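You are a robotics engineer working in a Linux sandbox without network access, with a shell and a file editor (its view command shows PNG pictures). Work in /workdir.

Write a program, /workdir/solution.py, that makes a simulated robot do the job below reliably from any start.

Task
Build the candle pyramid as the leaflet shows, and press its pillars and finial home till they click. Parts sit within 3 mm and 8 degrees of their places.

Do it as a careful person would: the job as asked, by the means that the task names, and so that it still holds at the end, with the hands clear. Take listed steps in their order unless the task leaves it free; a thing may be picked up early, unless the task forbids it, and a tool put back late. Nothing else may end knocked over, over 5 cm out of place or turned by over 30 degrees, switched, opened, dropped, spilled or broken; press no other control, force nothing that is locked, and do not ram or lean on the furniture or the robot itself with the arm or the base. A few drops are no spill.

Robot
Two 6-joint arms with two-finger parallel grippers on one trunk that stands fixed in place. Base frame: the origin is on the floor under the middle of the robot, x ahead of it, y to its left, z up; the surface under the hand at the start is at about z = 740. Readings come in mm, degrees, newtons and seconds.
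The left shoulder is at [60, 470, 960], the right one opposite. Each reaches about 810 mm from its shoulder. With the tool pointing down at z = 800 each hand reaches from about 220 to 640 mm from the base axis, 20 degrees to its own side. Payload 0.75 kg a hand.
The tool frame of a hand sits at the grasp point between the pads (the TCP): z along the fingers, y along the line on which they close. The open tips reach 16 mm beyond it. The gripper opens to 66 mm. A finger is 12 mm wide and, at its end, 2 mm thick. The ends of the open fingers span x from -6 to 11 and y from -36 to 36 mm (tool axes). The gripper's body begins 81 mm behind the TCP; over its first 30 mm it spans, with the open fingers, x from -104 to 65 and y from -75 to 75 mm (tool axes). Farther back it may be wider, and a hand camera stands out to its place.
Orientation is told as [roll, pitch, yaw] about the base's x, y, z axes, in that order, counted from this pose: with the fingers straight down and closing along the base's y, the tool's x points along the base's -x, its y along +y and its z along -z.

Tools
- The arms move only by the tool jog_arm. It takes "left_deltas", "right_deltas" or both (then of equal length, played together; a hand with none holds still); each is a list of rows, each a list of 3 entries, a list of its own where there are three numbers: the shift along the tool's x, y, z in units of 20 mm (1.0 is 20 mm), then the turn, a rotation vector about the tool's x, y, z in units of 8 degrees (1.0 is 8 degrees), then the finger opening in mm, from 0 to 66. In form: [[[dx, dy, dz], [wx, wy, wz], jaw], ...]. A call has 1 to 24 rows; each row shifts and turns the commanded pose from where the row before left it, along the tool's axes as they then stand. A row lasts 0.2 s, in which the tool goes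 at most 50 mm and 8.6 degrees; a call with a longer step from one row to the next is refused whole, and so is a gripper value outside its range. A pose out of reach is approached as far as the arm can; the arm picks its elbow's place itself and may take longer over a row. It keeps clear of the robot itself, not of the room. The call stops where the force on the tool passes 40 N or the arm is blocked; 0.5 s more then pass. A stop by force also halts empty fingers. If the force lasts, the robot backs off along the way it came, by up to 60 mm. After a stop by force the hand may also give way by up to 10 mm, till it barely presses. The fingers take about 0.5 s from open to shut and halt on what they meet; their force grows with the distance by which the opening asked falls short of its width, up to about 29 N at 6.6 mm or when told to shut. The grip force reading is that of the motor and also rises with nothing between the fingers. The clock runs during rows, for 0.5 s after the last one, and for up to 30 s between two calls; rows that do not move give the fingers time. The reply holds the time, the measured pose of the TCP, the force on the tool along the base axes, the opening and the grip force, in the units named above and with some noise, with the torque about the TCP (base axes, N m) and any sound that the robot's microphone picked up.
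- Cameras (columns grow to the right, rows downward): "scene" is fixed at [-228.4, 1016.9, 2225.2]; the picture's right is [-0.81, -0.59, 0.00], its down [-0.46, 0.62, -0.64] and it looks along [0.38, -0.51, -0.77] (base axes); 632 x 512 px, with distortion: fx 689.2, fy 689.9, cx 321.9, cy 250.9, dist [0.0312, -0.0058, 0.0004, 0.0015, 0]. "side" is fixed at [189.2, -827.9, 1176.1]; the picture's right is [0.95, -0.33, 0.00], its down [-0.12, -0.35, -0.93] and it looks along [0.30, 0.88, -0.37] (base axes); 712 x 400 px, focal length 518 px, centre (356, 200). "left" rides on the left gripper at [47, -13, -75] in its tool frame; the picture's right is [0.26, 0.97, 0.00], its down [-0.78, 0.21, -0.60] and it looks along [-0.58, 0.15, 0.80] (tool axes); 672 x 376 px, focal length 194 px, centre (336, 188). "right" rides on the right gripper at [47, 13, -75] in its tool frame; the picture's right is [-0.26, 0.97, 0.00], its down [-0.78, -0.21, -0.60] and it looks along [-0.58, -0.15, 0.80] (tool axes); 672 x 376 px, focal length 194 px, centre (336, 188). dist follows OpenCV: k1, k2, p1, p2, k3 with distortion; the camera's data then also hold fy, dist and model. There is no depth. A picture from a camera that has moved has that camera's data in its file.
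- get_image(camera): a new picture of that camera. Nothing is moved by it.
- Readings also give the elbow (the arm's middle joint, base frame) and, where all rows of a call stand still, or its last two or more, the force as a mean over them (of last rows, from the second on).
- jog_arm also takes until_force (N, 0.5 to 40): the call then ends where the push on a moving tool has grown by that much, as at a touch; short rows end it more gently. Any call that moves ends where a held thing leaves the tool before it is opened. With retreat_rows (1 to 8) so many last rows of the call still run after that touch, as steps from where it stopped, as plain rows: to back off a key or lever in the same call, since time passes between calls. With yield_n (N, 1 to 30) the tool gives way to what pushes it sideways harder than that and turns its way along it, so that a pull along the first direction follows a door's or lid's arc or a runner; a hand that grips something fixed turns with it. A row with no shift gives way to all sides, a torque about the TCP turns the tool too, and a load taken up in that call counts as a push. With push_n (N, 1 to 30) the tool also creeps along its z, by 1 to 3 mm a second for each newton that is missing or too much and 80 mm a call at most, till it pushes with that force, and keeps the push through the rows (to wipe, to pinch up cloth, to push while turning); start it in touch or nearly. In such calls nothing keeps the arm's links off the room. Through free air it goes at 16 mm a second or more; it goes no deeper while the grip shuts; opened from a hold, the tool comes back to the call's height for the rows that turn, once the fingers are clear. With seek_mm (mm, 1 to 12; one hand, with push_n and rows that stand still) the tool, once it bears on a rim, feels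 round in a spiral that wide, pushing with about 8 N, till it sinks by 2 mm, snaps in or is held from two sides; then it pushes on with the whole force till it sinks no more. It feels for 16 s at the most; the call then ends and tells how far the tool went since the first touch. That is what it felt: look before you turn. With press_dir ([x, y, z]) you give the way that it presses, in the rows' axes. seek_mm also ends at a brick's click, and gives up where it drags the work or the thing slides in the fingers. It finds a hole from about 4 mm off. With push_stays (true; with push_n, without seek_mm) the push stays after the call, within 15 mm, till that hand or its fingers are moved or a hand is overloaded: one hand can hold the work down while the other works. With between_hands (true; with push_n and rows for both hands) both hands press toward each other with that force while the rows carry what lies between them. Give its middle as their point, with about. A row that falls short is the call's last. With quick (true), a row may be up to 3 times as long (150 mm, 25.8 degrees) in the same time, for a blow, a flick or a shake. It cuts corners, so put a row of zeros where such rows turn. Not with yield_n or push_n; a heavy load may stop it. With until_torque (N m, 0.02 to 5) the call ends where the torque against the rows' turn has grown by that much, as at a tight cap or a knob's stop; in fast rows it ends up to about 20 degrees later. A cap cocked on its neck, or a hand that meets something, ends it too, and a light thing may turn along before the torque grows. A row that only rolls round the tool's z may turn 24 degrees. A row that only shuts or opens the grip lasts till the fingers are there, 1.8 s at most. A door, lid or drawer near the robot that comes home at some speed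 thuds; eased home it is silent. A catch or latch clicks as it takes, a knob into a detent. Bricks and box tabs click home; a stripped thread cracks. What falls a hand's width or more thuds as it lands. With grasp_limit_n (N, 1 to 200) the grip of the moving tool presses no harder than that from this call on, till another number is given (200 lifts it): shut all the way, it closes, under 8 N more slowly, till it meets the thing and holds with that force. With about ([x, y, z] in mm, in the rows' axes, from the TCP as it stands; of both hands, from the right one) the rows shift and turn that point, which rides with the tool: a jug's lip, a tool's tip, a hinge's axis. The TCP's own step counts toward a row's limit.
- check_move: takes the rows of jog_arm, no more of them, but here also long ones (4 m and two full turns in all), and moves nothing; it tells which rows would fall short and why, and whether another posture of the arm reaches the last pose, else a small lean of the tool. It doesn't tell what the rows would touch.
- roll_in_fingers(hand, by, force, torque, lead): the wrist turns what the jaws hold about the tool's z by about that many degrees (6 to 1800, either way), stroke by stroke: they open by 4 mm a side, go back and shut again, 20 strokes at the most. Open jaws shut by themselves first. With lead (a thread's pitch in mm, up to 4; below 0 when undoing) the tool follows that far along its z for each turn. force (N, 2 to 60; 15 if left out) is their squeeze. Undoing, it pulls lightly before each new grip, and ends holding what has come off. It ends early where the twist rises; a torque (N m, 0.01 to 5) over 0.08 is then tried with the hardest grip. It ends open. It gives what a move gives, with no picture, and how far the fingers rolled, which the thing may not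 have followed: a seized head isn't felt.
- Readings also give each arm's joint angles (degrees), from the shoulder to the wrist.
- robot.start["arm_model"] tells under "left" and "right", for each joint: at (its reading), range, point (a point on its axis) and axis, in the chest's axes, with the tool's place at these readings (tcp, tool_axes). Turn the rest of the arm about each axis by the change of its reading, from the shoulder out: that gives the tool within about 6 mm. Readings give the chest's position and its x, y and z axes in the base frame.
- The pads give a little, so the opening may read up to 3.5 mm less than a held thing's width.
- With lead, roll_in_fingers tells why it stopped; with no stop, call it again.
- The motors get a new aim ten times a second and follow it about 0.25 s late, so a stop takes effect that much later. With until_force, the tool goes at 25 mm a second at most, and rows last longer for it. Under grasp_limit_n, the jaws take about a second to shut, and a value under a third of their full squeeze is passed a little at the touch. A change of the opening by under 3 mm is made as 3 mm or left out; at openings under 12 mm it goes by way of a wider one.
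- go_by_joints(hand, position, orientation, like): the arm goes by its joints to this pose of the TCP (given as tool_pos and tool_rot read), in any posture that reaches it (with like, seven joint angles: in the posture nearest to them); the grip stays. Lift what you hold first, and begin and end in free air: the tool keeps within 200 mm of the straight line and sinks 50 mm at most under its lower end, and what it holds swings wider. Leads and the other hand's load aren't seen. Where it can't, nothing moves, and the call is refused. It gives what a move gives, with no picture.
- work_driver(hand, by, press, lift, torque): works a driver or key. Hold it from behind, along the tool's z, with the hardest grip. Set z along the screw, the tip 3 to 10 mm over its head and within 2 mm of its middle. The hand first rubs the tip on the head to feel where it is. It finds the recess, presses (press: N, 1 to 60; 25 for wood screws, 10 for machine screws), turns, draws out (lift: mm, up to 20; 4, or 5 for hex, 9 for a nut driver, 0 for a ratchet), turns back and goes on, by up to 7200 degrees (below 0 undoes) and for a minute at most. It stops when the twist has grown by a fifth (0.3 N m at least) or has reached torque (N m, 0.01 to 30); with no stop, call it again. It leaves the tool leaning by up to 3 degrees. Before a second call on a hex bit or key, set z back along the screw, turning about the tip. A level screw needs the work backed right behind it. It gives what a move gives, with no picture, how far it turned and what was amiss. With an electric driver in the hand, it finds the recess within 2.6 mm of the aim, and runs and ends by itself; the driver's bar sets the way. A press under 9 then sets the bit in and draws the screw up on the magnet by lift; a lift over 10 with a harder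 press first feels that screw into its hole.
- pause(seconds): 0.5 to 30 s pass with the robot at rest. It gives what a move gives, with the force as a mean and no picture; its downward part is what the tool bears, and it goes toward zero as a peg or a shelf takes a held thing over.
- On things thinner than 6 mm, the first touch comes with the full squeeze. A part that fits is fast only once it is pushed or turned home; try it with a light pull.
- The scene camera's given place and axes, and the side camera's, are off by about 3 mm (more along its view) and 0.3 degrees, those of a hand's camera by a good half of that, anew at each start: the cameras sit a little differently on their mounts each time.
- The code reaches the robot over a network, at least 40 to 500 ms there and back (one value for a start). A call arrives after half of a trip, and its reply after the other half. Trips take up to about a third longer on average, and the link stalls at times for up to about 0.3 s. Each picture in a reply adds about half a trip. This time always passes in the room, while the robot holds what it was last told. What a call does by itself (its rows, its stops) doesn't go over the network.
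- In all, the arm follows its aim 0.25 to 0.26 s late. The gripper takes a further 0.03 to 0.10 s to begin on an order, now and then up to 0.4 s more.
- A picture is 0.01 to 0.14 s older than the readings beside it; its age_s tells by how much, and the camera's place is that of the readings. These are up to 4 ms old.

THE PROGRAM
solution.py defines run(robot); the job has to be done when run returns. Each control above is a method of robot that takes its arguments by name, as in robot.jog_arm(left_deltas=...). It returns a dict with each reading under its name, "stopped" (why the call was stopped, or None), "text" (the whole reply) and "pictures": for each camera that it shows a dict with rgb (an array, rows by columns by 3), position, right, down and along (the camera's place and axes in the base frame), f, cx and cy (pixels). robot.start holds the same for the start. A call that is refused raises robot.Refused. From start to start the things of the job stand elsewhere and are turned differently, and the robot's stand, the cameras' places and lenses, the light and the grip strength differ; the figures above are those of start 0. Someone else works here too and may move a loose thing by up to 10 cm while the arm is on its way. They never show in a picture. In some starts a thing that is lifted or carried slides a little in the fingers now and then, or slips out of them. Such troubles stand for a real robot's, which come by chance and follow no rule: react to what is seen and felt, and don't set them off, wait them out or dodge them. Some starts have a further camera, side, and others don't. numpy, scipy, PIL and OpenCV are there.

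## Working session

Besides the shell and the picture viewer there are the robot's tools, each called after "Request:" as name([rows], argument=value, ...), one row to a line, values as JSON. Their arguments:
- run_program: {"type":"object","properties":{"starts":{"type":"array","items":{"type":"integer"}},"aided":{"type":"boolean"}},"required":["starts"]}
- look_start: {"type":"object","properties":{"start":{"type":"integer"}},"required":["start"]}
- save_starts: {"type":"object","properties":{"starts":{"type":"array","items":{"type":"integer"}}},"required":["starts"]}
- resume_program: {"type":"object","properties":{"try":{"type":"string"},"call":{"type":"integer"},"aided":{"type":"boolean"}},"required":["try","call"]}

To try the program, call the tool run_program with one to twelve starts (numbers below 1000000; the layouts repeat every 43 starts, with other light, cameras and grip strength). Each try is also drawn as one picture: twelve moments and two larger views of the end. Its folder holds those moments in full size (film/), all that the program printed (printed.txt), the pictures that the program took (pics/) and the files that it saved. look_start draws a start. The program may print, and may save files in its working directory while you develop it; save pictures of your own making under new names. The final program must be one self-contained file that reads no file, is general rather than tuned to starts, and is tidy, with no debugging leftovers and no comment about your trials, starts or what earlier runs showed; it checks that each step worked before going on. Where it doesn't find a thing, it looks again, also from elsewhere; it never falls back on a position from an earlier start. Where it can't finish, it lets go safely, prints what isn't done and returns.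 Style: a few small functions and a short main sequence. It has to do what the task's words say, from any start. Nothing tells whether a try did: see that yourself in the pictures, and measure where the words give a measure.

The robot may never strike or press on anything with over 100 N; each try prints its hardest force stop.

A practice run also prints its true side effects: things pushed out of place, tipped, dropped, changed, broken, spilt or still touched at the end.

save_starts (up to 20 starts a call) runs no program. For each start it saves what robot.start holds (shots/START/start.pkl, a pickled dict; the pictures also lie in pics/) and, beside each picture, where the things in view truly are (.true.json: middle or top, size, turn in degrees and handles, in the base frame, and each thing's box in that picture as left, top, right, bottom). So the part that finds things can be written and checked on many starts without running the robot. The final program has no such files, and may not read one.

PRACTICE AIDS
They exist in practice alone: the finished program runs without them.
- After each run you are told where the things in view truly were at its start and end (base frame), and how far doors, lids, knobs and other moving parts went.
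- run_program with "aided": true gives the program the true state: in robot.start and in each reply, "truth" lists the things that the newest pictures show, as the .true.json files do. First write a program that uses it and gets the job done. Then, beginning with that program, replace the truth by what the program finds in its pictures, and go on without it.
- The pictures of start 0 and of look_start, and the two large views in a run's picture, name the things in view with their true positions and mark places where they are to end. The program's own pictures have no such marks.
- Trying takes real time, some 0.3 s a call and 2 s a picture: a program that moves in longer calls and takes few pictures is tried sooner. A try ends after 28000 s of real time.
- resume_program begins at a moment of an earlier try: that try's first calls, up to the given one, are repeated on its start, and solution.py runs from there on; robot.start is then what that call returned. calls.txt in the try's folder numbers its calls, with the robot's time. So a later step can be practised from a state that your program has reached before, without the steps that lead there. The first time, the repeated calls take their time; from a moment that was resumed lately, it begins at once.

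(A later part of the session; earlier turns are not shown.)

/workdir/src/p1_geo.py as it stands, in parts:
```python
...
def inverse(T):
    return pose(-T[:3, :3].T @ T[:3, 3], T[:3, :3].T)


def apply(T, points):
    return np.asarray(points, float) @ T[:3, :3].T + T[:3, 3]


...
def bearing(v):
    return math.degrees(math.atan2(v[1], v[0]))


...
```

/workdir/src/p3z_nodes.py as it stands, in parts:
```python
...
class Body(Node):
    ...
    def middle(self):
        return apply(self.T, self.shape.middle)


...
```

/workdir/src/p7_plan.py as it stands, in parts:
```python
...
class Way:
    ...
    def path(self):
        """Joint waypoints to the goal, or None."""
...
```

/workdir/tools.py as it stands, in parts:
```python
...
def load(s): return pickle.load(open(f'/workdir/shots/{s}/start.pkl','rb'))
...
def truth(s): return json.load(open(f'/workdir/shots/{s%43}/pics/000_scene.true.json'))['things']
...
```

```bash
cd /workdir; cat ba.py; cat /tmp/sh.py /tmp/t50.py /tmp/mock.py /tmp/t19.py /tmp/t53.py
```

```text
from vt import *
import lib,time,sys
PAT=re.compile(r'(-?\d+\.?\d*)~')
class Par:
    def __init__(s):
        s.text=src('p3_parts.txt');s.v=np.array([float(x) for x in PAT.findall(s.text)]);c=iter(range(999))
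        s.code=compile(PAT.sub(lambda m:'P_[%d]'%next(c),s.text),'x','exec');s.v0=s.v.copy()
    def solids(s,v):
        g=dict(lib.G,P_=v);exec(s.code,g);S=g['SOLIDS'];S['other finger']=mirrored(S['finger']);return S
    def build(s):
        S=s.solids(s.v)
        for k in S: SHAPES[k]=Shape(S[k])
        s.d={k:{} for k in S}
        for j in range(len(s.v)):
            v=s.v.copy();v[j]+=1e-4;S2=s.solids(v)
            for k in S:
                if any(np.abs(a[1]-b[1]).max()>0 for a,b in zip(S[k],S2[k])): s.d[k][j]=((Shape(S2[k]).edges[:,:2]-SHAPES[k].edges[:,:2])/1e-4).astype('f4')
    def save(s):
        c=iter(s.v);open('/workdir/src/p3_parts.txt','w').write(PAT.sub(lambda m:('%.1f'%next(c)).replace('.0','')+'~',s.text))
def getview(x):
    v=View(x['pic'],x.get('gain',1));v.T=x['T'];return v
def bodies_of(x,S,M):
    B=S[x['scene']];F=fingers(x['T']@M[x['mount']],x['w']);return B+F
def iterate(X,S,M,M0,par,sig,shape=True,prior=1.0,damp=1.0):
    par.build();n=len(par.v);idx={}
    for k,B in S.items():
        for i,b in enumerate(B): idx[k,i]=n;n+=6
    for k in M: idx[k]=n;n+=6
    H=np.zeros((n,n));g=np.zeros(n);back=[];tot=[]
    for x in X:
        v=getview(x);B=bodies_of(x,S,M)
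        for b in B:b.shape=SHAPES[b.kind]
        nb=len(B)-2;E=Edges(v,B,list(range(len(B))))
        tool=v.T@M[x['mount']]
        E.keep(((E.body>=nb)|(E.owner<nb).all(1)))
        off,st=E.evidence(v);miss,w=soft_match(off,st,np.zeros(len(off)),sig);pull=E.pull(v)
        cols=[];Js=[]
        Jc=-E.jacobian(v,v.T[:3,3])*(E.body<nb)[:,None];Jp=np.zeros((len(w),len(par.v)))
        for i in np.unique(E.body):
            m=E.body==i;b=B[i];ei=E.source[m,0].astype(int);al=E.source[m,1:];pl=pull[m]@b.T[:3,:3]
            if shape:
                for j,d in par.d[b.kind].items(): Jp[m,j]=((d[ei,0]*(1-al)+d[ei,1]*al)*pl).sum(1)
            if i<nb: Js.append(E.jacobian(v,b.T[:3,3])*m[:,None]);cols+=range(idx[x['scene'],i],idx[x['scene'],i]+6)
        Jm=E.jacobian(v,v.T[:3,3])*(E.body>=nb)[:,None];Jm=np.c_[Jm[:,:3]@v.T[:3,:3],Jm[:,3:]@v.T[:3,:3]]
        w=w*np.where(E.body>=nb,np.where(apply(inverse(tool),E.points)[:,2]>-30,.3,.03),1)
        w=w*np.clip(220/E.depth,0,1)**2;Jp*=(E.depth<330)[:,None]
        J=np.hstack([Jp]+Js+[Jm]);cols=np.r_[np.arange(len(par.v)),cols,idx[x['mount']]+np.arange(6)].astype(int)
        W=np.diag(1/np.array([8,8,8,3,3,3.])**2);A=(Jc*w[:,None]).T@Jc;x['H']=A.copy();A+=W;Bc=(Jc*w[:,None]).T@J;gc=(Jc*w[:,None]).T@miss-W@step_between(x['T0'],x['T'])
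        Ai=np.linalg.inv(A);H[np.ix_(cols,cols)]+=(J*w[:,None]).T@J-Bc.T@Ai@Bc;g[cols]+=(J*w[:,None]).T@miss-Bc.T@Ai@gc
        back.append((Ai,Bc,gc,cols));m=E.body<nb;x['q']=w[m].mean() if m.any() else 0;x['n']=m.sum();tot.append((w[m].sum(),m.sum(),(w*miss**2)[m].sum()))
    k=len(par.v);H[np.arange(k),np.arange(k)]+=prior*4;g[:k]-=(par.v-par.v0)*.5
    for key,B in S.items():
        for i,b in enumerate(B):
            a=idx[key,i];W=np.diag(20/np.array(b.sig,float)**2);H[a:a+6,a:a+6]+=W;g[a:a+6]-=W@step_between(b.T0,b.T)
    for key in M:
        a=idx[key];W=np.diag(100/np.array([1.5,1.5,1.5,.2,.2,.2])**2);H[a:a+6,a:a+6]+=W;g[a:a+6]-=W@mstep(M0[key],M[key])
    d=np.linalg.solve(H,g)*damp;par.v+=np.clip(d[:k],-np.maximum(.12*np.abs(par.v),.2),np.maximum(.12*np.abs(par.v),.2));par.info=np.diag(H)[:k]
    for key,B in S.items():
        for i,b in enumerate(B): b.T=nudged(b.T,d[idx[key,i]:idx[key,i]+6])
    for key in M: M[key]=nudged(np.eye(4),d[idx[key]:idx[key]+6])@M[key]
    for x,(Ai,Bc,gc,cols) in zip(X,back): x['T']=nudged(x['T'],Ai@(gc*damp-Bc@d[cols]))
    t=np.sum(tot,0);print('sig',sig,'inl %.3f rms %.3f'%(t[0]/t[1],np.sqrt(t[2]/t[0])),'dpar %.2f'%np.abs(d[:k]).max(),flush=True)
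def mstep(A,B): return step_between(np.eye(4),B@inverse(A))
def setup(B):
    for b in B:
        b.T0=b.T.copy()
        b.sig={'right board':(3,3,.001,.001,.001,1),'left board':(3,3,.001,.001,.001,1),'base':(.3,.3,.001,.001,.001,.5),'turntable':(.3,.3,.01,.05,.05,1),'hub':(.3,.3,.01,.01,.01,2),
          'candle':(.5,.5,.01,.2,.2,.01),'pillar':(3,3,.01,1,1,.01),'spindle':(3,3,.01,2,2,.01),'yoke':(.3,.3,.01,.05,.05,.3),'vane':(2,2,.5,1,1,1)}.get(b.kind,(.4,.4,.01,.1,.1,.01))
    return B
def dump(X,S,M,M0): pickle.dump(([{k:v for k,v in x.items() if k!='pic'} for x in X],{k:[{a:v for a,v in vars(b).items() if a!='shape'} for b in B] for k,B in S.items()},M,M0),open('/workdir/ba.pkl','wb'))
def undump():
    X,S,M,M0=pickle.load(open('/workdir/ba.pkl','rb'));C={}
    for x in X:
        if x['run'] not in C:C[x['run']]=runpics(x['run'])
        x['pic']=C[x['run']][x['i']]
    for k in S:
        B=[]
        for d in S[k]: b=Body(d['kind'],d['T']);b.__dict__.update(d);B.append(b)
        S[k]=B
    return X,S,M,M0
import sys;sys.path.insert(0,'/workdir')
from vt import *
from rec import records
import pickle,time,lib
@functools.cache
def looks(run):
    out={};pic=None
    for r in records(run):
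        if r['name']=='get_image': pic=list(r['reply']['pictures'].values())[0]
        if r['name']=='note' and r['what']=='look':
            v=View(pic,r['gain']);v.T=r['T'];v.note=r;v.bodies=[Body(k,T) for k,T,_,_ in r['bodies']];v.sc=[s for _,_,s,_ in r['bodies']];out[r['n']]=v
    return out
def draw(v,k=2,box=None,gamma=.7,label=''):
    want=[i for i,s in enumerate(v.sc) if s is not None];E=Edges(v,v.bodies,want)
    tr=soft_match(*E.evidence(v),np.zeros(len(E.uv)),.8)[1]
    im=overlay(v,E,k,box,np.clip(tr*1.5,0,1),gamma);cv2.putText(im,label,(5,20),0,.7,(0,255,255),2);return im
def show(items,k=1.6,box=(40,376,100,572),n=2,name='a'):
    cv2.imwrite(f'/workdir/v/{name}.png',grid([draw(looks(run)[c],k,box,label=f'{run[-7:]} {c}') for run,c in items],n))
if __name__=='__main__':
    run=sys.argv[1];show([(f'{run}_start{s}',c) for s,c in eval(sys.argv[2])],*eval(sys.argv[3]) if len(sys.argv)>3 else ())
from t28 import *
DEV['quiet']=True
_s=Workshop.search
def search(self,views,*a,**k): self.V=views;return _s(self,views,*a,**k)
Workshop.search=search
def crop(view,body,others,k=6,r=34,draw=True):
    c=view.project(body.middle[None])[0]
    E=Edges(view,[body]+others+view.hand,[0])
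    im=(255*(np.clip(view.rgb[...,::-1],0,255)/255)**.7).astype('u1')
    r=int(view.f*r/apply(inverse(view.T),body.middle)[2]);k=150/r
    M=np.array([[k,0,150-k*c[0]],[0,k,150-k*c[1]]]);o=cv2.warpAffine(im,M,(300,300),flags=cv2.INTER_CUBIC)
    if draw:
        for u,v in E.uv: cv2.circle(o,(int((k*(u-c[0])+150)*8),int((k*(v-c[1])+150)*8)),8,(255,255,0),-1,cv2.LINE_AA,3)
    return np.ascontiguousarray(o[::-1,::-1])
if __name__=='__main__':
  ims=[]
  for s in eval(sys.argv[1]):
    shop=shop_of(s,RUNS[s]);f=shop.one('finial');print(s,f.middle,f.T[2,:3])
    vs=best_views(shop.placed(shop.V),f.middle,4);oth=[b for b in shop.bodies if b is not f]
    row=[crop(v,f,oth) for v in vs]
    ims+=(row+[row[0]*0]*4)[:4]
  cv2.imwrite('/workdir/v/a.png',grid(ims,4))
from t14 import *
class Mock:
    """kinematic robot: follows its command exactly"""
    def __init__(s,shop):
        s.shop=shop;s.cmd={a.side:joint_frames(a.aim)[-1] for a in shop.arms};s.t=0;s.calls=0;s.pushing=False;s.head=0
    def jog_arm(s,**k):
        a=[a for a in s.shop.arms if a.side+'_deltas' in k][0];h=a.side
        q=a.q
        for d,w,o in k[h+'_deltas']:
            assert np.linalg.norm(d)<=2.5 and np.linalg.norm(w)*8<=8.6,(d,w)
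            s.cmd[h]=s.cmd[h]@nudged(np.eye(4),np.r_[np.array(d)*20,np.array(w)*8]);s.t+=.2
            u=joint_solution(s.cmd[h]);mid,half=friction_band(u-friction_band(u)[0]);q=np.clip(q,u-mid-half,u-mid+half)
        s.t+=.8;s.calls+=1
        if s.pushing: q=a.q
        T=shift(*SHOULDERS[h])@joint_frames(q)[-1]
        return {h+'_tool_pos':T[:3,3],h+'_tool_rot':Rotation.from_matrix(T[:3,:3]*[-1,1,-1]).as_euler('xyz',degrees=True),h+'_width':o if o else a.grip.width-1,h+'_contact_force':[0,0,0],'stopped':None,'text':'heard: snap' if s.pushing else ''}
    Refused=KeyboardInterrupt
class SC(dict):
    def get(s,k,d=None): return (100,.6)
class V: scores=SC()
def mockshop(s):
    shop=pickle.load(open(f'/tmp/shop{s}.pkl','rb'));M=Mock(shop)
    for a in shop.arms:
        a.robot=M;a.astray=False;a.assume(a.joints_for(own_side(a,*SURVEY[-1])));a.trim*=0;a.aim=a.q+a.lead(a.q,0);M.cmd[a.side]=joint_frames(a.aim)[-1]
    def look(arm): M.t+=.7;return V()
    shop.look=look
    return shop,M
_push=Arm.push_down
def pd(a,*x): a.robot.pushing=True;_push(a,*x);a.robot.pushing=False
Arm.push_down=pd
_lg=lib.let_go
def lg2(shop,arm):
    part=arm.held;r=_lg(shop,arm)
    if part.parent is None and part.kind!='base': part.local=shift(0,0,3)@part.local
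    return r
lib.G['let_go']=lg2
Workshop.turn_round=lambda *a:False
Workshop.follow_spin=lambda *a:None
Workshop.look_again=lambda *a:None
def scatter(shop,seed,n):
    """new random poses for the finial, hub and n loose vanes"""
    rng=np.random.default_rng(seed);board=shop.one('left board');V_=shop.all('vane')
    for v,st in zip(V_,VANE_STANDS): shop.settle(v,board,board.T@st,(1,.5,.3,2,2,2))
    loose=[V_[i] for i in rng.choice(6,n,replace=False)]+[shop.one('finial')]
    for b in loose: shop.lose(b)
    for b in loose:
        ob=Obstacles([x for x in shop.bodies if x.kind!='left board'])
        while 1:
            P=[T for T in resting_poses(b.kind) if T[2,2]<.9];xy=apply(board.T,[rng.uniform(-215,90),rng.uniform(-130,150),0])[:2]
            T=shift(*xy,floor_heights(shop.bodies,xy[None])[0])@P[rng.integers(len(P))]
            if ob.distance(b.shape,T)>3 and shop.on_table(xy[None],25)[0] and Obstacles([board]).distance(b.shape,shift(0,0,1)@T)>0: break
        shop.settle(b,None,T,(1,1,1,2,2,2))
if __name__=='__main__':
    keep=sys.argv[2].split(',')
    def lg(*a):
        if a[0].strip() in keep: print('%.1f'%(time.time()-t0),*a)
    lib.G['log']=lg
    for s in eval(sys.argv[1]):
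        shop,M=mockshop(s%100)
        if s>=100: scatter(shop,s,s//100%5)
        t0=time.time();r=build(shop);print('==',s,r,'cpu %.0f sim %.0f calls %d'%(time.time()-t0,M.t,M.calls),shop.one('base').T[:2,3],flush=True)
from mock import *
keep=sys.argv[2].split(',')
def lg(*a):
    if a[0].strip() in keep: print('%.1f'%(time.time()-t0),*a)
lib.G["log"]=lg;lib.G["TRIES"]=4
for s in eval(sys.argv[1]):
    shop,M=mockshop(s%100)
    if s>=100: scatter(shop,s,s//100%5)
    t0=time.time();r=build(shop);print('==',s,r,'cpu %.0f sim %.0f calls %d'%(time.time()-t0,M.t,M.calls),shop.one('base').T[:2,3],flush=True)
from mock import *
for s in (259,260,266,269,271,272,276,278,285,289,293,295):
    shop=pickle.load(open(f'/workdir/runs/015_start{s}/ck25.pkl','rb'));b=shop.one('base');t=[x for x in truth(s) if x['name']=='pyramid base'][0]
    print(s,b.T[:2,3],'yaw %.0f'%bearing(b.T[:3,0]),'true',t['centre'][:2],t['yaw'],'spot',base_spot(shop))
def ckshop(run,s,n):
    shop=pickle.load(open(f'/workdir/runs/{run}_start{s}/ck{n}.pkl','rb'));M=Mock(shop)
    for a in shop.arms:a.robot=M
    def look(arm): M.t+=.7;return V()
    shop.look=look
    return shop,M
_j=Arm.jog
for s in (259,295):
    shop,M=ckshop('015',s,25)
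    def jog(a,aims):
        if a.held and len(aims)>4:
            ob=shop.obstacles(a.held)
            for k,q in enumerate(aims):
                T=a.pose_at(q-friction_band(q)[0]);B=T@a.held.local
                near=min((x for x in shop.bodies if x is not a.held),key=lambda x:Obstacles([x]).distance(a.held.shape,B))
                print('  row',k+1,q.round(),B[:3,3].round(),'tilt %.0f yaw %.0f'%(angle_between(B[:3,2],UP),bearing(B[:3,0])),'gap %.0f'%hand_clearance(a,T,ob),near.kind)
        _j(a,aims)
    Arm.jog=jog;DEV['quiet']=True
    print(s,[(a.side,a.tool.T[:3,3].round()) for a in shop.arms]);place_base(shop,shop.one('base'))
```

```bash
cd /workdir; export OMP_NUM_THREADS=1 OPENBLAS_NUM_THREADS=1; cat /tmp/st3.py | head -40; for s in 259 260 266 269 271 272 276 278 285 289 293 295; do echo "== $s $(tail -1 runs/015_start$s/out.txt | cut -c1-80)"; grep -h "TROUBLE\|GIVING" runs/015_start$s/out.txt | sed 's/^\[\([0-9]*\) [0-9]* [0-9]*\] TROUBLE/\1/' | cut -c1-70 | tr '\n' ';'; echo; done; ls runs/015_start259 | head -50 | tr '\n' ' '; ls runs/015_start259/pics | wc -l
```

```text
import sys,re,glob,numpy as np,collections
run=sys.argv[1];np.set_printoptions(precision=1,suppress=True,linewidth=200)
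def vecs(l): return [np.array(x.split(),float) for x in re.findall(r'\[([-\d\. e+]+)\]',l.split(']',1)[1])]
R=collections.defaultdict(list)
for f in sorted(glob.glob(f'/workdir/runs/{run}_start*/out.txt')):
    s=f.split('start')[1].split('/')[0];cur=None
    for l in open(f):
        if not l.startswith('['): continue
        w=l.split(']',1)[1].split();n=l[1:].split()[0]
        if not w: continue
        if w[0]=='PLAN': cur=dict(kind=w[1],s=s,n=n,held=[],blocks=[],last=None,side=w[2])
        elif cur is None: continue
        elif w[0]=='held': cur['held'].append(vecs(l)[0])
        elif w[0]=='at': cur['last']=vecs(l)
        elif w[0]=='BLOCKED': cur['blocks'].append(float(w[-1]))
        elif w[0]=='SITS' and cur['last'] is not None:
            cur['sits']=vecs(l)[0];R[cur['kind']].append(cur);cur=None
for k,L in R.items():
    if len(sys.argv)>2 and k not in sys.argv[2]: continue
    z=np.array([c['last'][1][2]-2.5 for c in L]);F=np.array([c['last'][2][2] for c in L])
    H1=np.array([c['held'][0] for c in L]);H=np.array([np.sum(c['held'][1:4],0) for c in L])
    print(f'{k:10s} n{len(L)} bottom {z.mean():.1f}+-{z.std():.1f} F {F.mean():.1f} first',H1.mean(0),'sd',H1.std(0),'later',H.mean(0),'sd',H.std(0),'blocked',sum(len(c['blocks'])>0 for c in L),'h',np.round([c['blocks'][0] for c in L if c['blocks']],1))
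    if len(sys.argv)>2:
        for c in L: print('  ',c['s'],c['n'],c['side'],'z %.1f F %.1f'%(c['last'][1][2]-2.5,c['last'][2][2]),c['held'][0],np.sum(c['held'][1:4],0),c['blocks'],c['sits'])
== 259 [397 500 2654] >> None heard: thud
34 the base stopped in row 7 (right hand): the arm was blocked; the co;235 candle 2 it doesn't go in;236 candle 2 there is no place to put it down;237 candle 2 there is no place to put it down;238 candle 2 there is no place to put it down;239 candle 2 there is no place to put it down;240 candle 2 there is no place to put it down;241 candle 2 there is no place to put it down;242 candle 2 there is no place to put it down;[243 298 1262] GIVING UP candle 2;389 yoke 1 it doesn't go in;390 yoke 1 there is no place to put it down;391 yoke 1 there is no place to put it down;392 yoke 1 there is no place to put it down;393 yoke 1 there is no place to put it down;394 yoke 1 there is no place to put it down;395 yoke 1 there is no place to put it down;395 yoke 1 there is no place to put it down;
== 260 [572 716 3614] SITS yoke [ 0.52  0.18 -0.93  0.09]
[494 615 3176] GIVING UP vane 1;506 finial 1 it has shifted in the fingers;542 the click of finial 1 stopped in row 1 (left hand): the held thing;550 the click of finial 1 stopped in row 2 (left hand): the held thing;558 the click of finial 1 stopped in row 1 (left hand): the held thing;
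== 266 [477 822 4102] >> None heard: thud
445 vane 3 out of reach;446 vane 3 there is no place to put it down;447 vane 3 there is no place to put it down;448 vane 3 there is no place to put it down;449 vane 3 there is no place to put it down;450 vane 3 there is no place to put it down;451 vane 3 there is no place to put it down;452 vane 3 there is no place to put it down;[453 767 3907] GIVING UP vane 3;467 finial 1 it has shifted in the fingers;468 finial 1 there is no place to put it down;469 finial 1 there is no place to put it down;470 finial 1 there is no place to put it down;471 finial 1 there is no place to put it down;472 finial 1 there is no place to put it down;473 finial 1 there is no place to put it down;474 finial 1 there is no place to put it down;
== 269 [582 840 4042] SITS yoke [-0.23 -0.36 -0.48  0.44]
104 toadstool 1 the grip missed;404 hub 1 the spindle isn't where it was;411 hub 1 the spindle isn't where it was;437 vane 1 there is no place to put it down;438 vane 1 there is no place to put it down;439 vane 1 there is no place to put it down;440 vane 1 there is no place to put it down;441 vane 1 there is no place to put it down;442 vane 1 there is no place to put it down;443 vane 1 there is no place to put it down;444 vane 1 there is no place to put it down;[445 600 3051] GIVING UP vane 1;453 finial 1 out of reach;455 finial 1 no grip would do;478 finial 1 it has shifted in the fingers;481 finial 1 stopped in row 1 (left hand): the force on the tool passe;489 finial 1 no grip would do;560 the click of finial 1 it isn't where it was;568 the click of finial 1 stopped in row 2 (left hand): the held thing;570 the click of finial 1 no grip would do;
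== 271 [612 954 4604] STEP finial 1
220 candle 1 it doesn't go in;221 candle 1 there is no place to put it down;222 candle 1 there is no place to put it down;223 candle 1 there is no place to put it down;224 candle 1 there is no place to put it down;225 candle 1 there is no place to put it down;226 candle 1 there is no place to put it down;227 candle 1 there is no place to put it down;[228 285 1207] GIVING UP candle 1;376 hub 1 it isn't where it was;573 vane 6 out of reach;574 vane 6 there is no place to put it down;575 vane 6 there is no place to put it down;576 vane 6 there is no place to put it down;577 vane 6 there is no place to put it down;577 vane 6 there is no place to put it down;577 vane 6 there is no place to put it down;[577 760 3928] GIVING UP vane 6;582 finial 1 it isn't where it was;586 finial 1 it isn't where it was;590 finial 1 it isn't where it was;594 finial 1 it isn't where it was;598 finial 1 it isn't where it was;602 finial 1 it isn't where it was;606 finial 1 it isn't where it was;610 finial 1 it isn't where it was;
== 272 [418 583 2796] found pillar None None
44 turntable 1 it isn't where it was;282 pillar 1 it didn't stay in its place;311 pillar 1 it didn't stay in its place;
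== 276 [573 818 4024] SITS yoke [-0.31  0.39 -0.68  1.32]
487 vane 2 there is no place to put it down;488 vane 2 there is no place to put it down;489 vane 2 there is no place to put it down;490 vane 2 there is no place to put it down;[491 660 3373] GIVING UP vane 2;510 finial 1 no grip would do;548 the click of finial 1 it didn't click;560 the click of finial 1 stopped in row 4 (right hand): the force on ;
== 278 [726 1215 5651]   astray [ 0.08  1.04 -1.43 -0.1   0.66  0.05]
443 vane 1 it didn't stay in its place;455 vane 1 the grip missed;582 vane 5 its stand came along;597 vane 5 its stand came along;[695 1151 5398] GIVING UP vane 5;699 finial 1 it lies the other way round;712 finial 1 it has shifted in the fingers;717 finial 1 stopped in row 5 (left hand): the force on the tool passe;718 finial 1 there is no place to put it down;719 finial 1 there is no place to put it down;720 finial 1 there is no place to put it down;721 finial 1 there is no place to put it down;722 finial 1 there is no place to put it down;
== 285 [592 773 3924] SITS yoke [ 0.16  0.26 -0.62  0.98]
[506 657 3461] GIVING UP vane 1;518 finial 1 it has shifted in the fingers;556 the click of finial 1 stopped in row 2 (right hand): the held thin;570 the click of finial 1 stopped in row 4 (right hand): the force on ;579 the click of finial 1 stopped in row 1 (right hand): the held thin;
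== 289 [663 930 4974] STEP finial 1
491 vane 1 the grip missed;582 vane 3 out of reach;582 vane 3 there is no place to put it down;582 vane 3 there is no place to put it down;582 vane 3 there is no place to put it down;582 vane 3 there is no place to put it down;582 vane 3 there is no place to put it down;582 vane 3 there is no place to put it down;582 vane 3 there is no place to put it down;[582 749 4183] GIVING UP vane 3;599 finial 1 it has shifted in the fingers;610 finial 1 it lies the other way round;622 finial 1 it hides the hub;655 finial 1 it hides the hub;
== 293 [665 952 4658] SITS yoke [-0.2   0.45 -0.27  0.52]
237 candle 3 it doesn't go in;238 candle 3 there is no place to put it down;239 candle 3 there is no place to put it down;240 candle 3 there is no place to put it down;241 candle 3 there is no place to put it down;242 candle 3 there is no place to put it down;243 candle 3 there is no place to put it down;244 candle 3 there is no place to put it down;[245 291 1248] GIVING UP candle 3;468 vane 3 the grip missed;480 vane 3 it slipped out of the fingers;503 vane 3 it didn't stay where it was put;[584 834 4122] GIVING UP vane 3;600 finial 1 it has shifted in the fingers;614 finial 1 stopped in row 3 (left hand): the force on the tool passe;651 the click of finial 1 stopped in row 2 (left hand): the force on t;
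== 295 [586 983 4486] STEP finial 1
35 the base stopped in row 8 (left hand): the force on the tool passed;43 the base it didn't stay where it was put;47 the base it isn't where it was;[552 834 3987] GIVING UP vane 1;556 finial 1 it isn't where it was;560 finial 1 it isn't where it was;564 finial 1 it isn't where it was;568 finial 1 it isn't where it was;572 finial 1 it isn't where it was;576 finial 1 it isn't where it was;580 finial 1 it isn't where it was;584 finial 1 it isn't where it was;
calls.txt ck113.pkl ck134.pkl ck165.pkl ck236.pkl ck237.pkl ck238.pkl ck239.pkl ck240.pkl ck241.pkl ck242.pkl ck243.pkl ck247.pkl ck25.pkl ck273.pkl ck286.pkl ck310.pkl ck323.pkl ck35.pkl ck390.pkl ck391.pkl ck392.pkl ck393.pkl ck394.pkl ck395.pkl ck42.pkl ck64.pkl ck89.pkl film.png out.txt printed.txt solution.py 0ls: cannot access 'runs/015_start259/pics': No such file or directory
```

```bash
cd /workdir; cat vt.py tools.py /tmp/t14.py /tmp/t28.py; du -sh runs/* | sort -h | tail -5; df -h /workdir /tmp | cat
```

```text
from lib import *
from tools import *
import kin
def fingers(tool,w): return [Body('finger',tool@shift(0,w/2)),Body('other finger',tool@shift(0,-w/2))]
def toolpose(r,h): return pose(*kin.pose(r,h))
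def flat(x,y,z,yaw): return shift(x,y,z)@turn('z',yaw)
def truth_bodies(s):
    t=truth(s);B=[]
    get=lambda n:[x for x in t if x['name']==n]
    c=get('pyramid candle');yaw=c[0]['yaw']+90;m=np.mean([x['centre'] for x in c],0)
    R=flat(m[0],m[1],748,yaw);B.append(Body('right board',R))
    for a in CANDLE_STANDS:B.append(Body('candle',R@shift(*a)))
    for a in PILLAR_STANDS:B.append(Body('pillar',R@shift(*a)))
    B.append(Body('spindle',R@shift(*SPINDLE_STAND)))
    y=get('yoke')[0];Lb=flat(*y['centre'][:2],748,y['yaw']);B.append(Body('left board',Lb));B.append(Body('yoke',Lb@shift(0,0,8)))
    for n,k in (('pyramid base','base'),('turntable','turntable'),('wooden fir','fir'),('toadstool','toadstool'),('snowman','snowman'),('rotor hub','hub')):
        for x in get(n):
            if x['tilt']<3:B.append(Body(k,flat(*x['centre'][:2],x['foot_top_z'][0],x['yaw'])))
    for k,x in enumerate(get('vane')):
        if x['tilt']<4 and abs(x['centre'][2]-766)<2:B.append(Body('vane',Lb@VANE_STANDS[k]))
    return B
def overlay(view,E,k=3,box=None,col=None,gamma=.7):
    im=(255*(np.clip(view.rgb[...,::-1],0,255)/255)**gamma).astype('u1');im=up(im,k)
    for i,(u,v) in enumerate(E.uv):
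        c=(255,255,0) if col is None else (255*float(col[i]),255*float(col[i]),255*float(1-col[i]))
        cv2.circle(im,(int(((u+.5)*k-.5)*8),int(((v+.5)*k-.5)*8)),7,c,-1,cv2.LINE_AA,3)
    im=im[::-1,::-1]
    if box is not None: im=im[int(box[0]*k):int(box[1]*k),int(box[2]*k):int(box[3]*k)]
    return np.ascontiguousarray(im)
def coarse(view,B,want,rng=22):
    E=Edges(view,B,want);m=E.colour[:,0]!=E.colour[:,1];E.keep(m&(E.colour!=BLACK).all(1))
    if len(E.uv)<30: return 0
    E.keep(np.arange(len(E.uv))%max(1,len(E.uv)//350)==0)
    P=np.concatenate([E.uv-2*E.across,E.uv+2*E.across]);C=np.r_[E.colour[:,0],E.colour[:,1]]
    d=np.c_[(P-view.centre)/view.f,np.ones(len(P))];n=len(E.uv)
    c=np.zeros(3)
    for st,r in ((.8,(7,7,3)),(.3,(3,3,4))):
        g=np.mgrid[-r[0]:r[0]+1,-r[1]:r[1]+1,-r[2]:r[2]+1].reshape(3,-1).T*[st,st,st*1.6]+c
        Rm=Rotation.from_rotvec(g,degrees=True).as_matrix()
        uv=view.pixels(np.einsum('ni,kij->knj',d,Rm)*100);a=view.agreement(uv,C)
        sc=(a[:,:n]*a[:,n:]).mean(1)-0.0005*(g**2).sum(1);c=g[sc.argmax()]
    view.T=view.T@pose(np.zeros(3),Rotation.from_rotvec(c,degrees=True).as_matrix())
    return sc.max()
def fitcam(view,B,want,prior=(8,8,8,3,3,3),passes=(3,1.5,.8)):
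    T0=view.T.copy();W=np.diag(1/np.array(prior,float)**2)
    for s0 in passes:
        E=Edges(view,B,want);E.keep((E.colour!=BLACK).all(1))
        if len(E.uv)<10: return None
        off,st=E.evidence(view);J=-E.jacobian(view,view.T[:3,3]);d=np.zeros(6);d0=step_between(T0,view.T)
        for sg in np.geomspace(s0,max(s0/2.5,.6),6):
            miss,w=soft_match(off,st,J@d,sg);H=(J*w[:,None]).T@J
            d+=np.linalg.solve(H+W,(J*w[:,None]).T@miss-W@(d+d0))
        view.T=nudged(view.T,d)
    return E,w,miss,H
def fitbody(views,occ,b,prior=(8,8,4,15,15,15),passes=(5,3,1.5,.8)):
    T0=b.T.copy();W=np.diag(5/np.array(prior,float)**2)
    for s0 in passes:
        c=apply(b.T,b.shape.middle);Es=[Edges(v,[b]+o,[0]) for v,o in zip(views,occ)]
        Z=[(*E.evidence(v),E.jacobian(v,c)) for E,v in zip(Es,views) if len(E.uv)]
        if not Z:return 0,0
        off,st,J=(np.concatenate(z) for z in zip(*Z));d=np.zeros(6)
        for sg in np.geomspace(s0,max(s0/2.5,.6),5):
            miss,w=soft_match(off,st,J@d,sg);H=(J*w[:,None]).T@J;d+=np.linalg.solve(H+W,(J*w[:,None]).T@miss-W@d)
        b.T=nudged(b.T@shift(*b.shape.middle),d)@shift(*-b.shape.middle)
    return w.mean(),len(w)
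import cv2, numpy as np, pickle, json, sys
def load(s): return pickle.load(open(f'/workdir/shots/{s}/start.pkl','rb'))
def bgr(p): return np.ascontiguousarray(p['rgb'][:,:,::-1])
def up(im,k,inter=cv2.INTER_CUBIC): return cv2.resize(im,None,fx=k,fy=k,interpolation=inter)
def grid(ims,n):
    h=max(i.shape[0] for i in ims); w=max(i.shape[1] for i in ims)
    rows=(len(ims)+n-1)//n
    G=np.zeros((rows*h,n*w,3),np.uint8)
    for k,i in enumerate(ims):
        if i.ndim==2: i=cv2.cvtColor(i,cv2.COLOR_GRAY2BGR)
        G[k//n*h:k//n*h+i.shape[0],k%n*w:k%n*w+i.shape[1]]=i
    return G
def truth(s): return json.load(open(f'/workdir/shots/{s%43}/pics/000_scene.true.json'))['things']
def proj(p,X):
    X=np.asarray(X,float)-p['position'];z=X@p['along'];x=X@p['right']/z;y=X@p['down']/z
    if 'dist' in p:
        k1,k2,p1,p2,k3=p['dist'];r=x*x+y*y;g=1+k1*r+k2*r*r+k3*r**3
        x,y=x*g+2*p1*x*y+p2*(r+2*x*x),y*g+p1*(r+2*y*y)+2*p2*x*y
    return np.stack([p['cx']+p['f']*x,p['cy']+p.get('fy',p['f'])*y],-1)
def ortho(p,o,yaw,z,xr,yr,res):
    c,s=np.cos(np.radians(yaw)),np.sin(np.radians(yaw))
    a,b=np.meshgrid(np.arange(xr[1],xr[0],-res),np.arange(yr[1],yr[0],-res),indexing='ij')
    X=np.stack([o[0]+c*a-s*b,o[1]+s*a+c*b,0*a+z],-1);uv=proj(p,X).astype('f4')
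    return cv2.remap(bgr(p),uv[...,0],uv[...,1],cv2.INTER_CUBIC)
def runlog(run): return pickle.load(open(f'/workdir/runs/{run}/log.pkl','rb'))
def runpics(run): return [e['pic'] for e in runlog(run) if e['kind']=='pic']
def show(P,idx,name='a',k=2.0,box=(90,376,130,542),n=3):
    ims=[]
    for i in idx:
        im=bgr(P[i])
        im=up(im[::-1,::-1][box[0]:box[1],box[2]:box[3]],k) if im.shape[0]==376 else cv2.resize(im,(int((box[3]-box[2])*k),int((box[1]-box[0])*k)))
        cv2.putText(im,str(i),(5,25),0,1,(0,255,255),2);ims.append(im)
    cv2.imwrite(f'/workdir/v/{name}.png',grid(ims,n))
def face(p,c,w,h,res,gamma=1.0):
    """view re-projected with a virtual camera aimed at c, world z up; scale is mm at c"""
    c=np.array(c,float);v=c-p['position'];v/=np.linalg.norm(v);r=np.cross(v,[0,0,1]);r/=np.linalg.norm(r);u=np.cross(r,v)
    a,b=np.meshgrid(np.arange(-w/2,w/2,res),np.arange(h/2,-h/2,-res))
    uv=proj(p,c+a[...,None]*r+b[...,None]*u).astype('f4')
    im=cv2.remap(bgr(p),uv[...,0],uv[...,1],cv2.INTER_CUBIC)
    return (255*(im/255.)**gamma).astype('u1')
from t1 import *
import lib
class Replay:
    def __init__(s,run):
        s.start,S=survey_data(run);s.S=list(S);s.first=True
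    def jog_arm(s,**k):
        h='left' if 'left_deltas' in k else 'right'
        return s.S[0][1] if s.S[0][0]==h else s.start|dict(stopped=None,text='')
    def get_image(s,camera): return dict(pictures={camera:s.S.pop(0)[2]})
def shop_of(s,run=None):
    shop=Workshop(Replay(run or f'009_start{s}'));shop.survey((0,0,0,0,0));return shop
if __name__=='__main__':
  DEV['quiet']=True
  for s in eval(sys.argv[1]):
    t0=time.time();shop=shop_of(s);o=[]
    for b in shop.bodies:
        if b.parent is None and b.kind in LOOSE_KINDS:
            tr=[x for x in truth(s) if x['name'].endswith(b.kind)];e=min([np.linalg.norm(x['centre'][:2]-b.middle[:2]) for x in tr]+[99])
            o.append('%s e%.0f'%(b.kind[:4],e)+(' %s'%b.T[2,:3].round(2) if b.kind=='vane' else ' t%.0f'%angle_between(b.T[:3,2],UP)))
    print(s,'%.1fs'%(time.time()-t0),[b.kind for b in shop.missing],*o)
    for a in shop.arms:a.robot=None
    pickle.dump(shop,open(f'/tmp/shop{s}.pkl','wb'))
from t14 import *
import glob
RUNS={int(p.split('start')[1]):p.split('/')[-1] for r in ('009','012','013','014') for p in glob.glob(f'/workdir/runs/{r}_start*') if p.split('/')[-1] not in('009_start0','009_start2')}
if __name__=='__main__':
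  DEV['quiet']=True
  for s in eval(sys.argv[1]):
    if s not in RUNS: continue
    t0=time.time()
    try: shop=shop_of(s,RUNS[s])
    except Trouble as e: print(s,e);continue
    o=[]
    for b in shop.bodies:
        if b.parent is None and b.kind in LOOSE_KINDS:
            tr=[x for x in truth(s) if x['name'].endswith(b.kind)];e=min([np.linalg.norm(x['centre'][:2]-b.middle[:2]) for x in tr]+[99]);t=angle_between(b.T[:3,2],UP)
            if b.kind=='vane': o.append('V(%d,%d h%d %s)'%(*b.middle[:2],bearing(b.T[:3,0]),b.T[2,:3].round(1)))
            elif b.kind=='finial': o.append('F(%d,%d h%d t%d)'%(*b.middle[:2],bearing(b.T[:3,2]),t))
            elif e>4 or t>4: o.append('%s e%.0f t%.0f'%(b.kind[:4],e,t))
    print(s,'%.0fs'%(time.time()-t0),[b.kind for b in shop.missing] or '',*o,flush=True)
    for a in shop.arms:a.robot=None
    pickle.dump(shop,open(f'/tmp/shop{s}.pkl','wb'))
45M	runs/015_start295
46M	runs/015_start269
47M	runs/015_start293
49M	runs/015_start278
52M	runs/015_start271
Filesystem      Size  Used Avail Use% Mounted on
/dev/vda        252G  3.3G   78G   5% /
/dev/vda        252G  3.3G   78G   5% /
```

```bash
cd /workdir; export OMP_NUM_THREADS=1 OPENBLAS_NUM_THREADS=1; python3 /tmp/st3.py 015; cat /tmp/t52.py; python3 - <<'E'
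import sys;sys.path.insert(0,'/workdir')
from tools import *
for x in truth(35): print({k:v for k,v in x.items() if k in('name','centre','size','yaw','tilt')})
E
ls runs/013_start13 runs/014_start30 | tr '\n' ' '; for r in runs/013* runs/014*; do echo $r $(grep STEP $r/out.txt | tail -1); done
```

```text
turntable  n12 bottom -0.7+-0.5 F 5.1 first [-0.2 -0.1  0.1 -0.1 -0.5  0.2] sd [0.4 0.2 0.3 0.9 0.6 2.2] later [ 0.  -0.   0.4  0.2 -0.2  0.5] sd [0.3 0.1 0.9 0.7 0.3 1.9] blocked 3 h [-3.1 -1.  -1.3]
fir        n12 bottom -0.3+-0.4 F 3.5 first [ 0.2 -0.  -0.3 -0.9 -1.2  0.5] sd [0.4 0.1 0.4 0.7 0.8 0.4] later [ 0.1 -0.  -0.2 -0.2 -0.3  0.1] sd [0.1 0.  0.3 0.4 0.3 0.2] blocked 0 h []
toadstool  n12 bottom -1.2+-0.5 F 3.6 first [-0.1 -0.2  0.2  0.4 -0.2 -0.2] sd [0.3 0.3 0.4 1.1 0.4 0.5] later [-0.4 -0.1  1.2 -0.1 -0.2 -0. ] sd [0.5 0.1 1.5 0.3 1.1 0.3] blocked 2 h [-3.5 -3.1]
snowman    n12 bottom -1.3+-0.7 F 3.0 first [-0.6 -0.2  0.4  0.3 -0.1 -0.2] sd [0.8 0.1 0.4 0.5 0.5 0.2] later [-0.2 -0.1  0.3 -0.1  0.   0. ] sd [0.1 0.1 0.2 0.2 0.3 0.2] blocked 0 h []
candle     n39 bottom -0.5+-0.7 F 4.7 first [-0.3 -0.1  0.   0.1 -1.5 -0.1] sd [0.4 0.2 0.3 0.5 0.6 0.3] later [-0.5 -0.1  0.7  0.   0.3  0. ] sd [0.2 0.1 0.4 0.2 0.5 0.3] blocked 11 h [-0.5 -1.   0.2 -1.3 -0.5 -0.4 -0.9 -0.9 -2.4  0.4 -0.8]
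pillar     n22 bottom 1.5+-0.5 F 5.8 first [-0.4 -0.1  0.2  0.1 -0.6 -0.1] sd [0.3 0.3 0.3 0.3 0.4 0.2] later [ 0.1  0.  -0.3  0.1 -0.1  0. ] sd [0.2 0.1 0.3 0.2 0.1 0.3] blocked 4 h [-0.1 -1.   0.2 -0.3]
yoke       n10 bottom -0.3+-0.7 F 4.9 first [-0.7  0.2  0.9  1.7 -0.6 -0.4] sd [0.3 0.2 0.7 1.4 0.3 0.5] later [-0.2  0.2  0.8 -0.8 -0.5  0.4] sd [0.2 0.1 0.6 0.6 0.4 0.3] blocked 2 h [-1.3 -1.9]
spindle    n10 bottom 1.4+-0.5 F 7.2 first [-0.2 -0.   0.4  0.   0.5 -0. ] sd [2.3 0.2 0.7 0.2 1.6 0.1] later [ 0.3  0.2 -0.  -0.1  0.4  0. ] sd [0.3 0.2 0.3 0.2 0.4 0.3] blocked 6 h [ 1.5 -0.4  1.8  3.5 -0.9 -0.8]
hub        n10 bottom 0.5+-0.5 F 6.3 first [-0.4  0.2  0.1 -0.  -0.4 -0.2] sd [0.5 0.  0.5 0.4 0.5 0.6] later [ 0.1  0.   1.   0.  -0.4  0.1] sd [0.9 0.  1.9 0.3 1.2 0.5] blocked 0 h []
finial     n5 bottom 2.6+-0.3 F 6.3 first [ 0.4  0.   0.1 -0.1 -0.2  0.2] sd [0.4 0.1 0.3 0.3 0.3 0.2] later [ 0.2 -0.1 -0.3 -0.2 -0.7  0.3] sd [0.4 0.  0.3 0.3 1.2 0.2] blocked 1 h [0.4]
vane       n16 bottom 1.1+-1.1 F 7.6 first [-0.1  0.6 -0.4  1.2 -0.   0.5] sd [0.7 0.7 0.8 1.1 0.9 0.7] later [ 0.3 -0.1 -0.1  0.4 -0.2 -0.2] sd [0.4 0.2 1.3 0.6 1.1 0.3] blocked 3 h [1.6 1.1 2. ]
import sys;sys.path.insert(0,'/workdir')
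from lib import *
from scipy.spatial import ConvexHull
def stable(kind):
    S=SHAPES[kind];rng=np.random.default_rng(0);lo,hi=S.low.min(0),S.high.max(0);P=rng.uniform(lo,hi,(600000,3));P=P[S.gaps(P,1)<0];c=P.mean(0);print(kind,'com',c,'vol',len(P)/6e5*np.prod(hi-lo))
    H=ConvexHull(S.vertices);N=np.unique(H.equations.round(3),axis=0)
    for e in N:
        n,d=e[:3],e[3];V=S.vertices[np.abs(S.vertices@n+d)<.15];u=unit(np.cross(n,[.3,.5,.8]));v=np.cross(n,u)
        try: h=ConvexHull(np.c_[V@u,V@v])
        except Exception: continue
        m=-(h.equations[:,:2]@[c@u,c@v]+h.equations[:,2]).max();ht=-(c@n+d)
        if m>-3 and h.volume>100: print('  up',-n,'margin %.1f height %.1f tip angle %.0f'%(m,ht,np.degrees(np.arctan2(m,ht))))
stable('vane')
{'name': 'pyramid base', 'centre': [504.0, 100.0, 755.0], 'size': [196.0, 196.0, 31.0], 'yaw': -172.0, 'tilt': 0}
{'name': 'turntable', 'centre': [336.0, -120.0, 769.0], 'size': [88.0, 88.0, 42.0], 'yaw': 144.0, 'tilt': 0}
{'name': 'wooden fir', 'centre': [327.0, -282.0, 776.0], 'size': [24.0, 24.0, 57.0], 'yaw': 111.0, 'tilt': 0}
{'name': 'toadstool', 'centre': [440.0, -288.0, 770.0], 'size': [25.0, 25.0, 45.0], 'yaw': 30.0, 'tilt': 0}
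{'name': 'snowman', 'centre': [408.0, -213.0, 774.0], 'size': [22.0, 22.0, 52.0], 'yaw': 136.0, 'tilt': 0}
{'name': 'pyramid candle', 'centre': [480.0, -99.0, 782.0], 'size': [14.0, 14.0, 69.0], 'yaw': -88.0, 'tilt': 0}
{'name': 'pyramid candle', 'centre': [482.0, -161.0, 782.0], 'size': [14.0, 14.0, 69.0], 'yaw': -88.0, 'tilt': 0}
{'name': 'pyramid candle', 'centre': [483.0, -223.0, 782.0], 'size': [14.0, 14.0, 69.0], 'yaw': -88.0, 'tilt': 0}
{'name': 'pyramid candle', 'centre': [485.0, -285.0, 782.0], 'size': [14.0, 14.0, 69.0], 'yaw': -88.0, 'tilt': 0}
{'name': 'brass spindle', 'centre': [568.0, -287.0, 817.0], 'size': [28.0, 28.0, 137.0], 'yaw': -88.0, 'tilt': 2}
{'name': 'yoke', 'centre': [520.0, 365.0, 761.0], 'size': [156.0, 24.0, 10.0], 'yaw': 0.0, 'tilt': 0}
{'name': 'rotor hub', 'centre': [372.0, 280.0, 762.0], 'size': [54.0, 54.0, 28.0], 'yaw': 10.0, 'tilt': 0}
{'name': 'vane', 'centre': [346.0, 441.0, 751.0], 'size': [95.0, 32.0, 40.0], 'yaw': -17.0, 'tilt': 44}
{'name': 'vane', 'centre': [305.0, 356.0, 752.0], 'size': [95.0, 32.0, 40.0], 'yaw': -98.0, 'tilt': 59}
{'name': 'vane', 'centre': [386.0, 531.0, 759.0], 'size': [95.0, 32.0, 40.0], 'yaw': -162.0, 'tilt': 35}
{'name': 'vane', 'centre': [484.0, 470.0, 766.0], 'size': [95.0, 32.0, 40.0], 'yaw': -90.0, 'tilt': 2}
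runs/013_start13: calls.txt film.png log.pk out.txt printed.txt solution.py  runs/014_start30: calls.txt film.png log.pk out.txt printed.txt solution.py runs/013_start13
runs/013_start14
runs/013_start16
runs/013_start17
runs/013_start20
runs/013_start23
runs/013_start24
runs/013_start25
runs/013_start27
runs/013_start28
runs/013_start8
runs/013_start9
runs/014_start2
runs/014_start30
runs/014_start31
runs/014_start32
runs/014_start33
runs/014_start34
runs/014_start36
runs/014_start38
runs/014_start39
runs/014_start40
runs/014_start41
runs/014_start42
```

View /workdir/start0/pics/000_side.png

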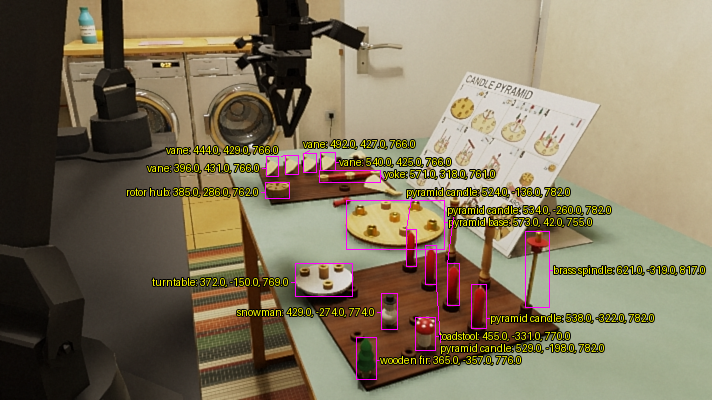

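```bash
cd /workdir; export OMP_NUM_THREADS=1 OPENBLAS_NUM_THREADS=1; python3 /tmp/t52.py; cat > /tmp/u1.py <<'E'
from mock import *
for s in range(1,43):
    shop=pickle.load(open(f'/tmp/shop{s}.pkl','rb'));L=shop.one('left board');o=[]
    for v in shop.all('vane'):
        if not v.parent:
            t=min([x for x in truth(s) if x['name']=='vane'],key=lambda x:np.linalg.norm(x['centre'][:2]-v.middle[:2]));e=np.linalg.norm(t['centre'][:2]-v.middle[:2])
            o.append('(%d,%d h%d %s t%s)'%(*apply(inverse(L.T),v.middle)[:2],bearing(v.T[:3,0]),v.T[2,:3].round(2),t['tilt'] if e<15 else '?'))
    if o: print(s,'B(%d,%d,%d)'%(*L.T[:2,3],bearing(L.T[:3,0])),*o)
E
cd /tmp; python3 u1.py
```

```text
vane com [33.   -0.05  8.  ] vol 6100.946888447382
  up [ 1. -0. -0.] margin 2.5 height 36.9 tip angle 4
  up [ 1.    0.   -0.01] margin 2.5 height 36.9 tip angle 4
  up [ 0.16 -0.99  0.  ] margin -1.4 height 8.5 tip angle -9
  up [ 0.16  0.99 -0.  ] margin 1.5 height 8.4 tip angle 10
  up [ 0.16 -0.99  0.02] margin 1.6 height 8.5 tip angle 11
  up [ 0.    0.83 -0.55] margin 3.3 height 7.8 tip angle 23
  up [-0.    0.28 -0.96] margin -3.0 height 10.6 tip angle -16
  up [ 0.   -0.93  0.37] margin -1.8 height 9.9 tip angle -10
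  up [-0.07  0.73 -0.68] margin -1.8 height 8.3 tip angle -12
  up [-0.1   0.67 -0.74] margin -1.7 height 8.5 tip angle -11
  up [-0.13 -0.8   0.59] margin -1.2 height 10.7 tip angle -6
  up [-0.19 -0.69  0.7 ] margin -0.9 height 11.0 tip angle -5
1 B(587,228,1) (-232,166 h-149 [ 0.05 -0.96  0.27] t75)
2 B(571,329,1) (101,177 h90 [ 0.06 -0.96  0.26] t?)
3 B(526,324,-1) (81,-69 h63 [-0.12 -0.68  0.72] t44) (-171,125 h-15 [-0.11 -0.34  0.93] t21)
4 B(521,379,0) (-217,108 h-96 [ 0.02 -0.86  0.52] t59) (57,-83 h-163 [-0.03 -0.94  0.33] t?)
5 B(571,330,-2) (-204,43 h-70 [ 0.13 -0.94  0.31] t75)
6 B(587,224,6) (-214,184 h-126 [-0.21 -0.64  0.74] t43) (96,155 h-45 [ 0.18 -0.96 -0.2 ] t?)
7 B(521,364,0) (-200,110 h-69 [ 0.01 -0.85  0.53] t58)
9 B(572,311,7) (52,55 h166 [-0.12 -0.67  0.73] t?) (123,172 h-55 [ 0.17 -0.98  0.03] t?)
10 B(573,320,0) (-196,109 h39 [ 0.04 -0.61  0.79] t38) (81,158 h-95 [ 0.2  -0.98  0.04] t?)
11 B(593,322,-1) (-246,-85 h-102 [ 0.17 -0.99  0.02] t90) (-231,152 h83 [ 0.16 -0.99  0.02] t90)
12 B(525,284,-2) (-202,0 h-4 [ 0.15 -0.95  0.29] t75) (71,147 h-101 [ 0.14 -0.96  0.26] t?)
15 B(594,234,-1) (-225,114 h52 [ 0.17 -0.99  0.03] t90)
18 B(578,211,2) (-231,58 h-97 [ 0.17 -0.99  0.02] t90) (91,134 h86 [-0.15 -0.64  0.75] t?)
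19 B(582,189,7) (52,-97 h42 [ 0.14 -0.97  0.22] t75)
21 B(473,332,2) (60,-82 h36 [ 0.14 -0.95  0.27] t?)
22 B(624,269,0) (-21,137 h-98 [-0.09 -0.72  0.69] t48) (47,-113 h157 [ 0.16 -0.99  0.03] t?)
24 B(519,275,0) (83,115 h-145 [ 0.12 -0.92  0.37] t?)
25 B(580,326,0) (97,72 h-136 [ 0.27 -0.96  0.04] t?)
26 B(534,236,-4) (-217,139 h-36 [-0.1  -0.3   0.95] t18)
27 B(587,212,-5) (76,148 h-89 [ 0.03 -0.95  0.3 ] t?)
28 B(563,309,-1) (55,-82 h176 [-0.01 -0.95  0.31] t?)
29 B(577,363,-2) (-202,158 h-121 [-0.06 -0.76  0.65] t51)
32 B(569,221,7) (-205,156 h-116 [-0.22 -0.45  0.87] t31)
33 B(570,249,0) (87,137 h-106 [ 0.2  -0.98  0.02] t?)
35 B(518,363,0) (-214,-10 h-97 [ 0.02 -0.86  0.51] t59) (99,178 h85 [-0.09 -0.84  0.54] t?) (-135,164 h-161 [ 0.04 -0.57  0.82] t35) (-173,75 h-17 [-0.12 -0.67  0.73] t44)
37 B(578,265,0) (81,153 h-96 [ 0.24 -0.97  0.06] t?)
39 B(529,277,-2) (-213,96 h-56 [ 0.14 -0.94  0.3 ] t75)
40 B(522,263,0) (95,174 h-49 [ 0.15 -0.99  0.03] t?) (-231,-29 h72 [ 0.16 -0.99  0.01] t?)
```

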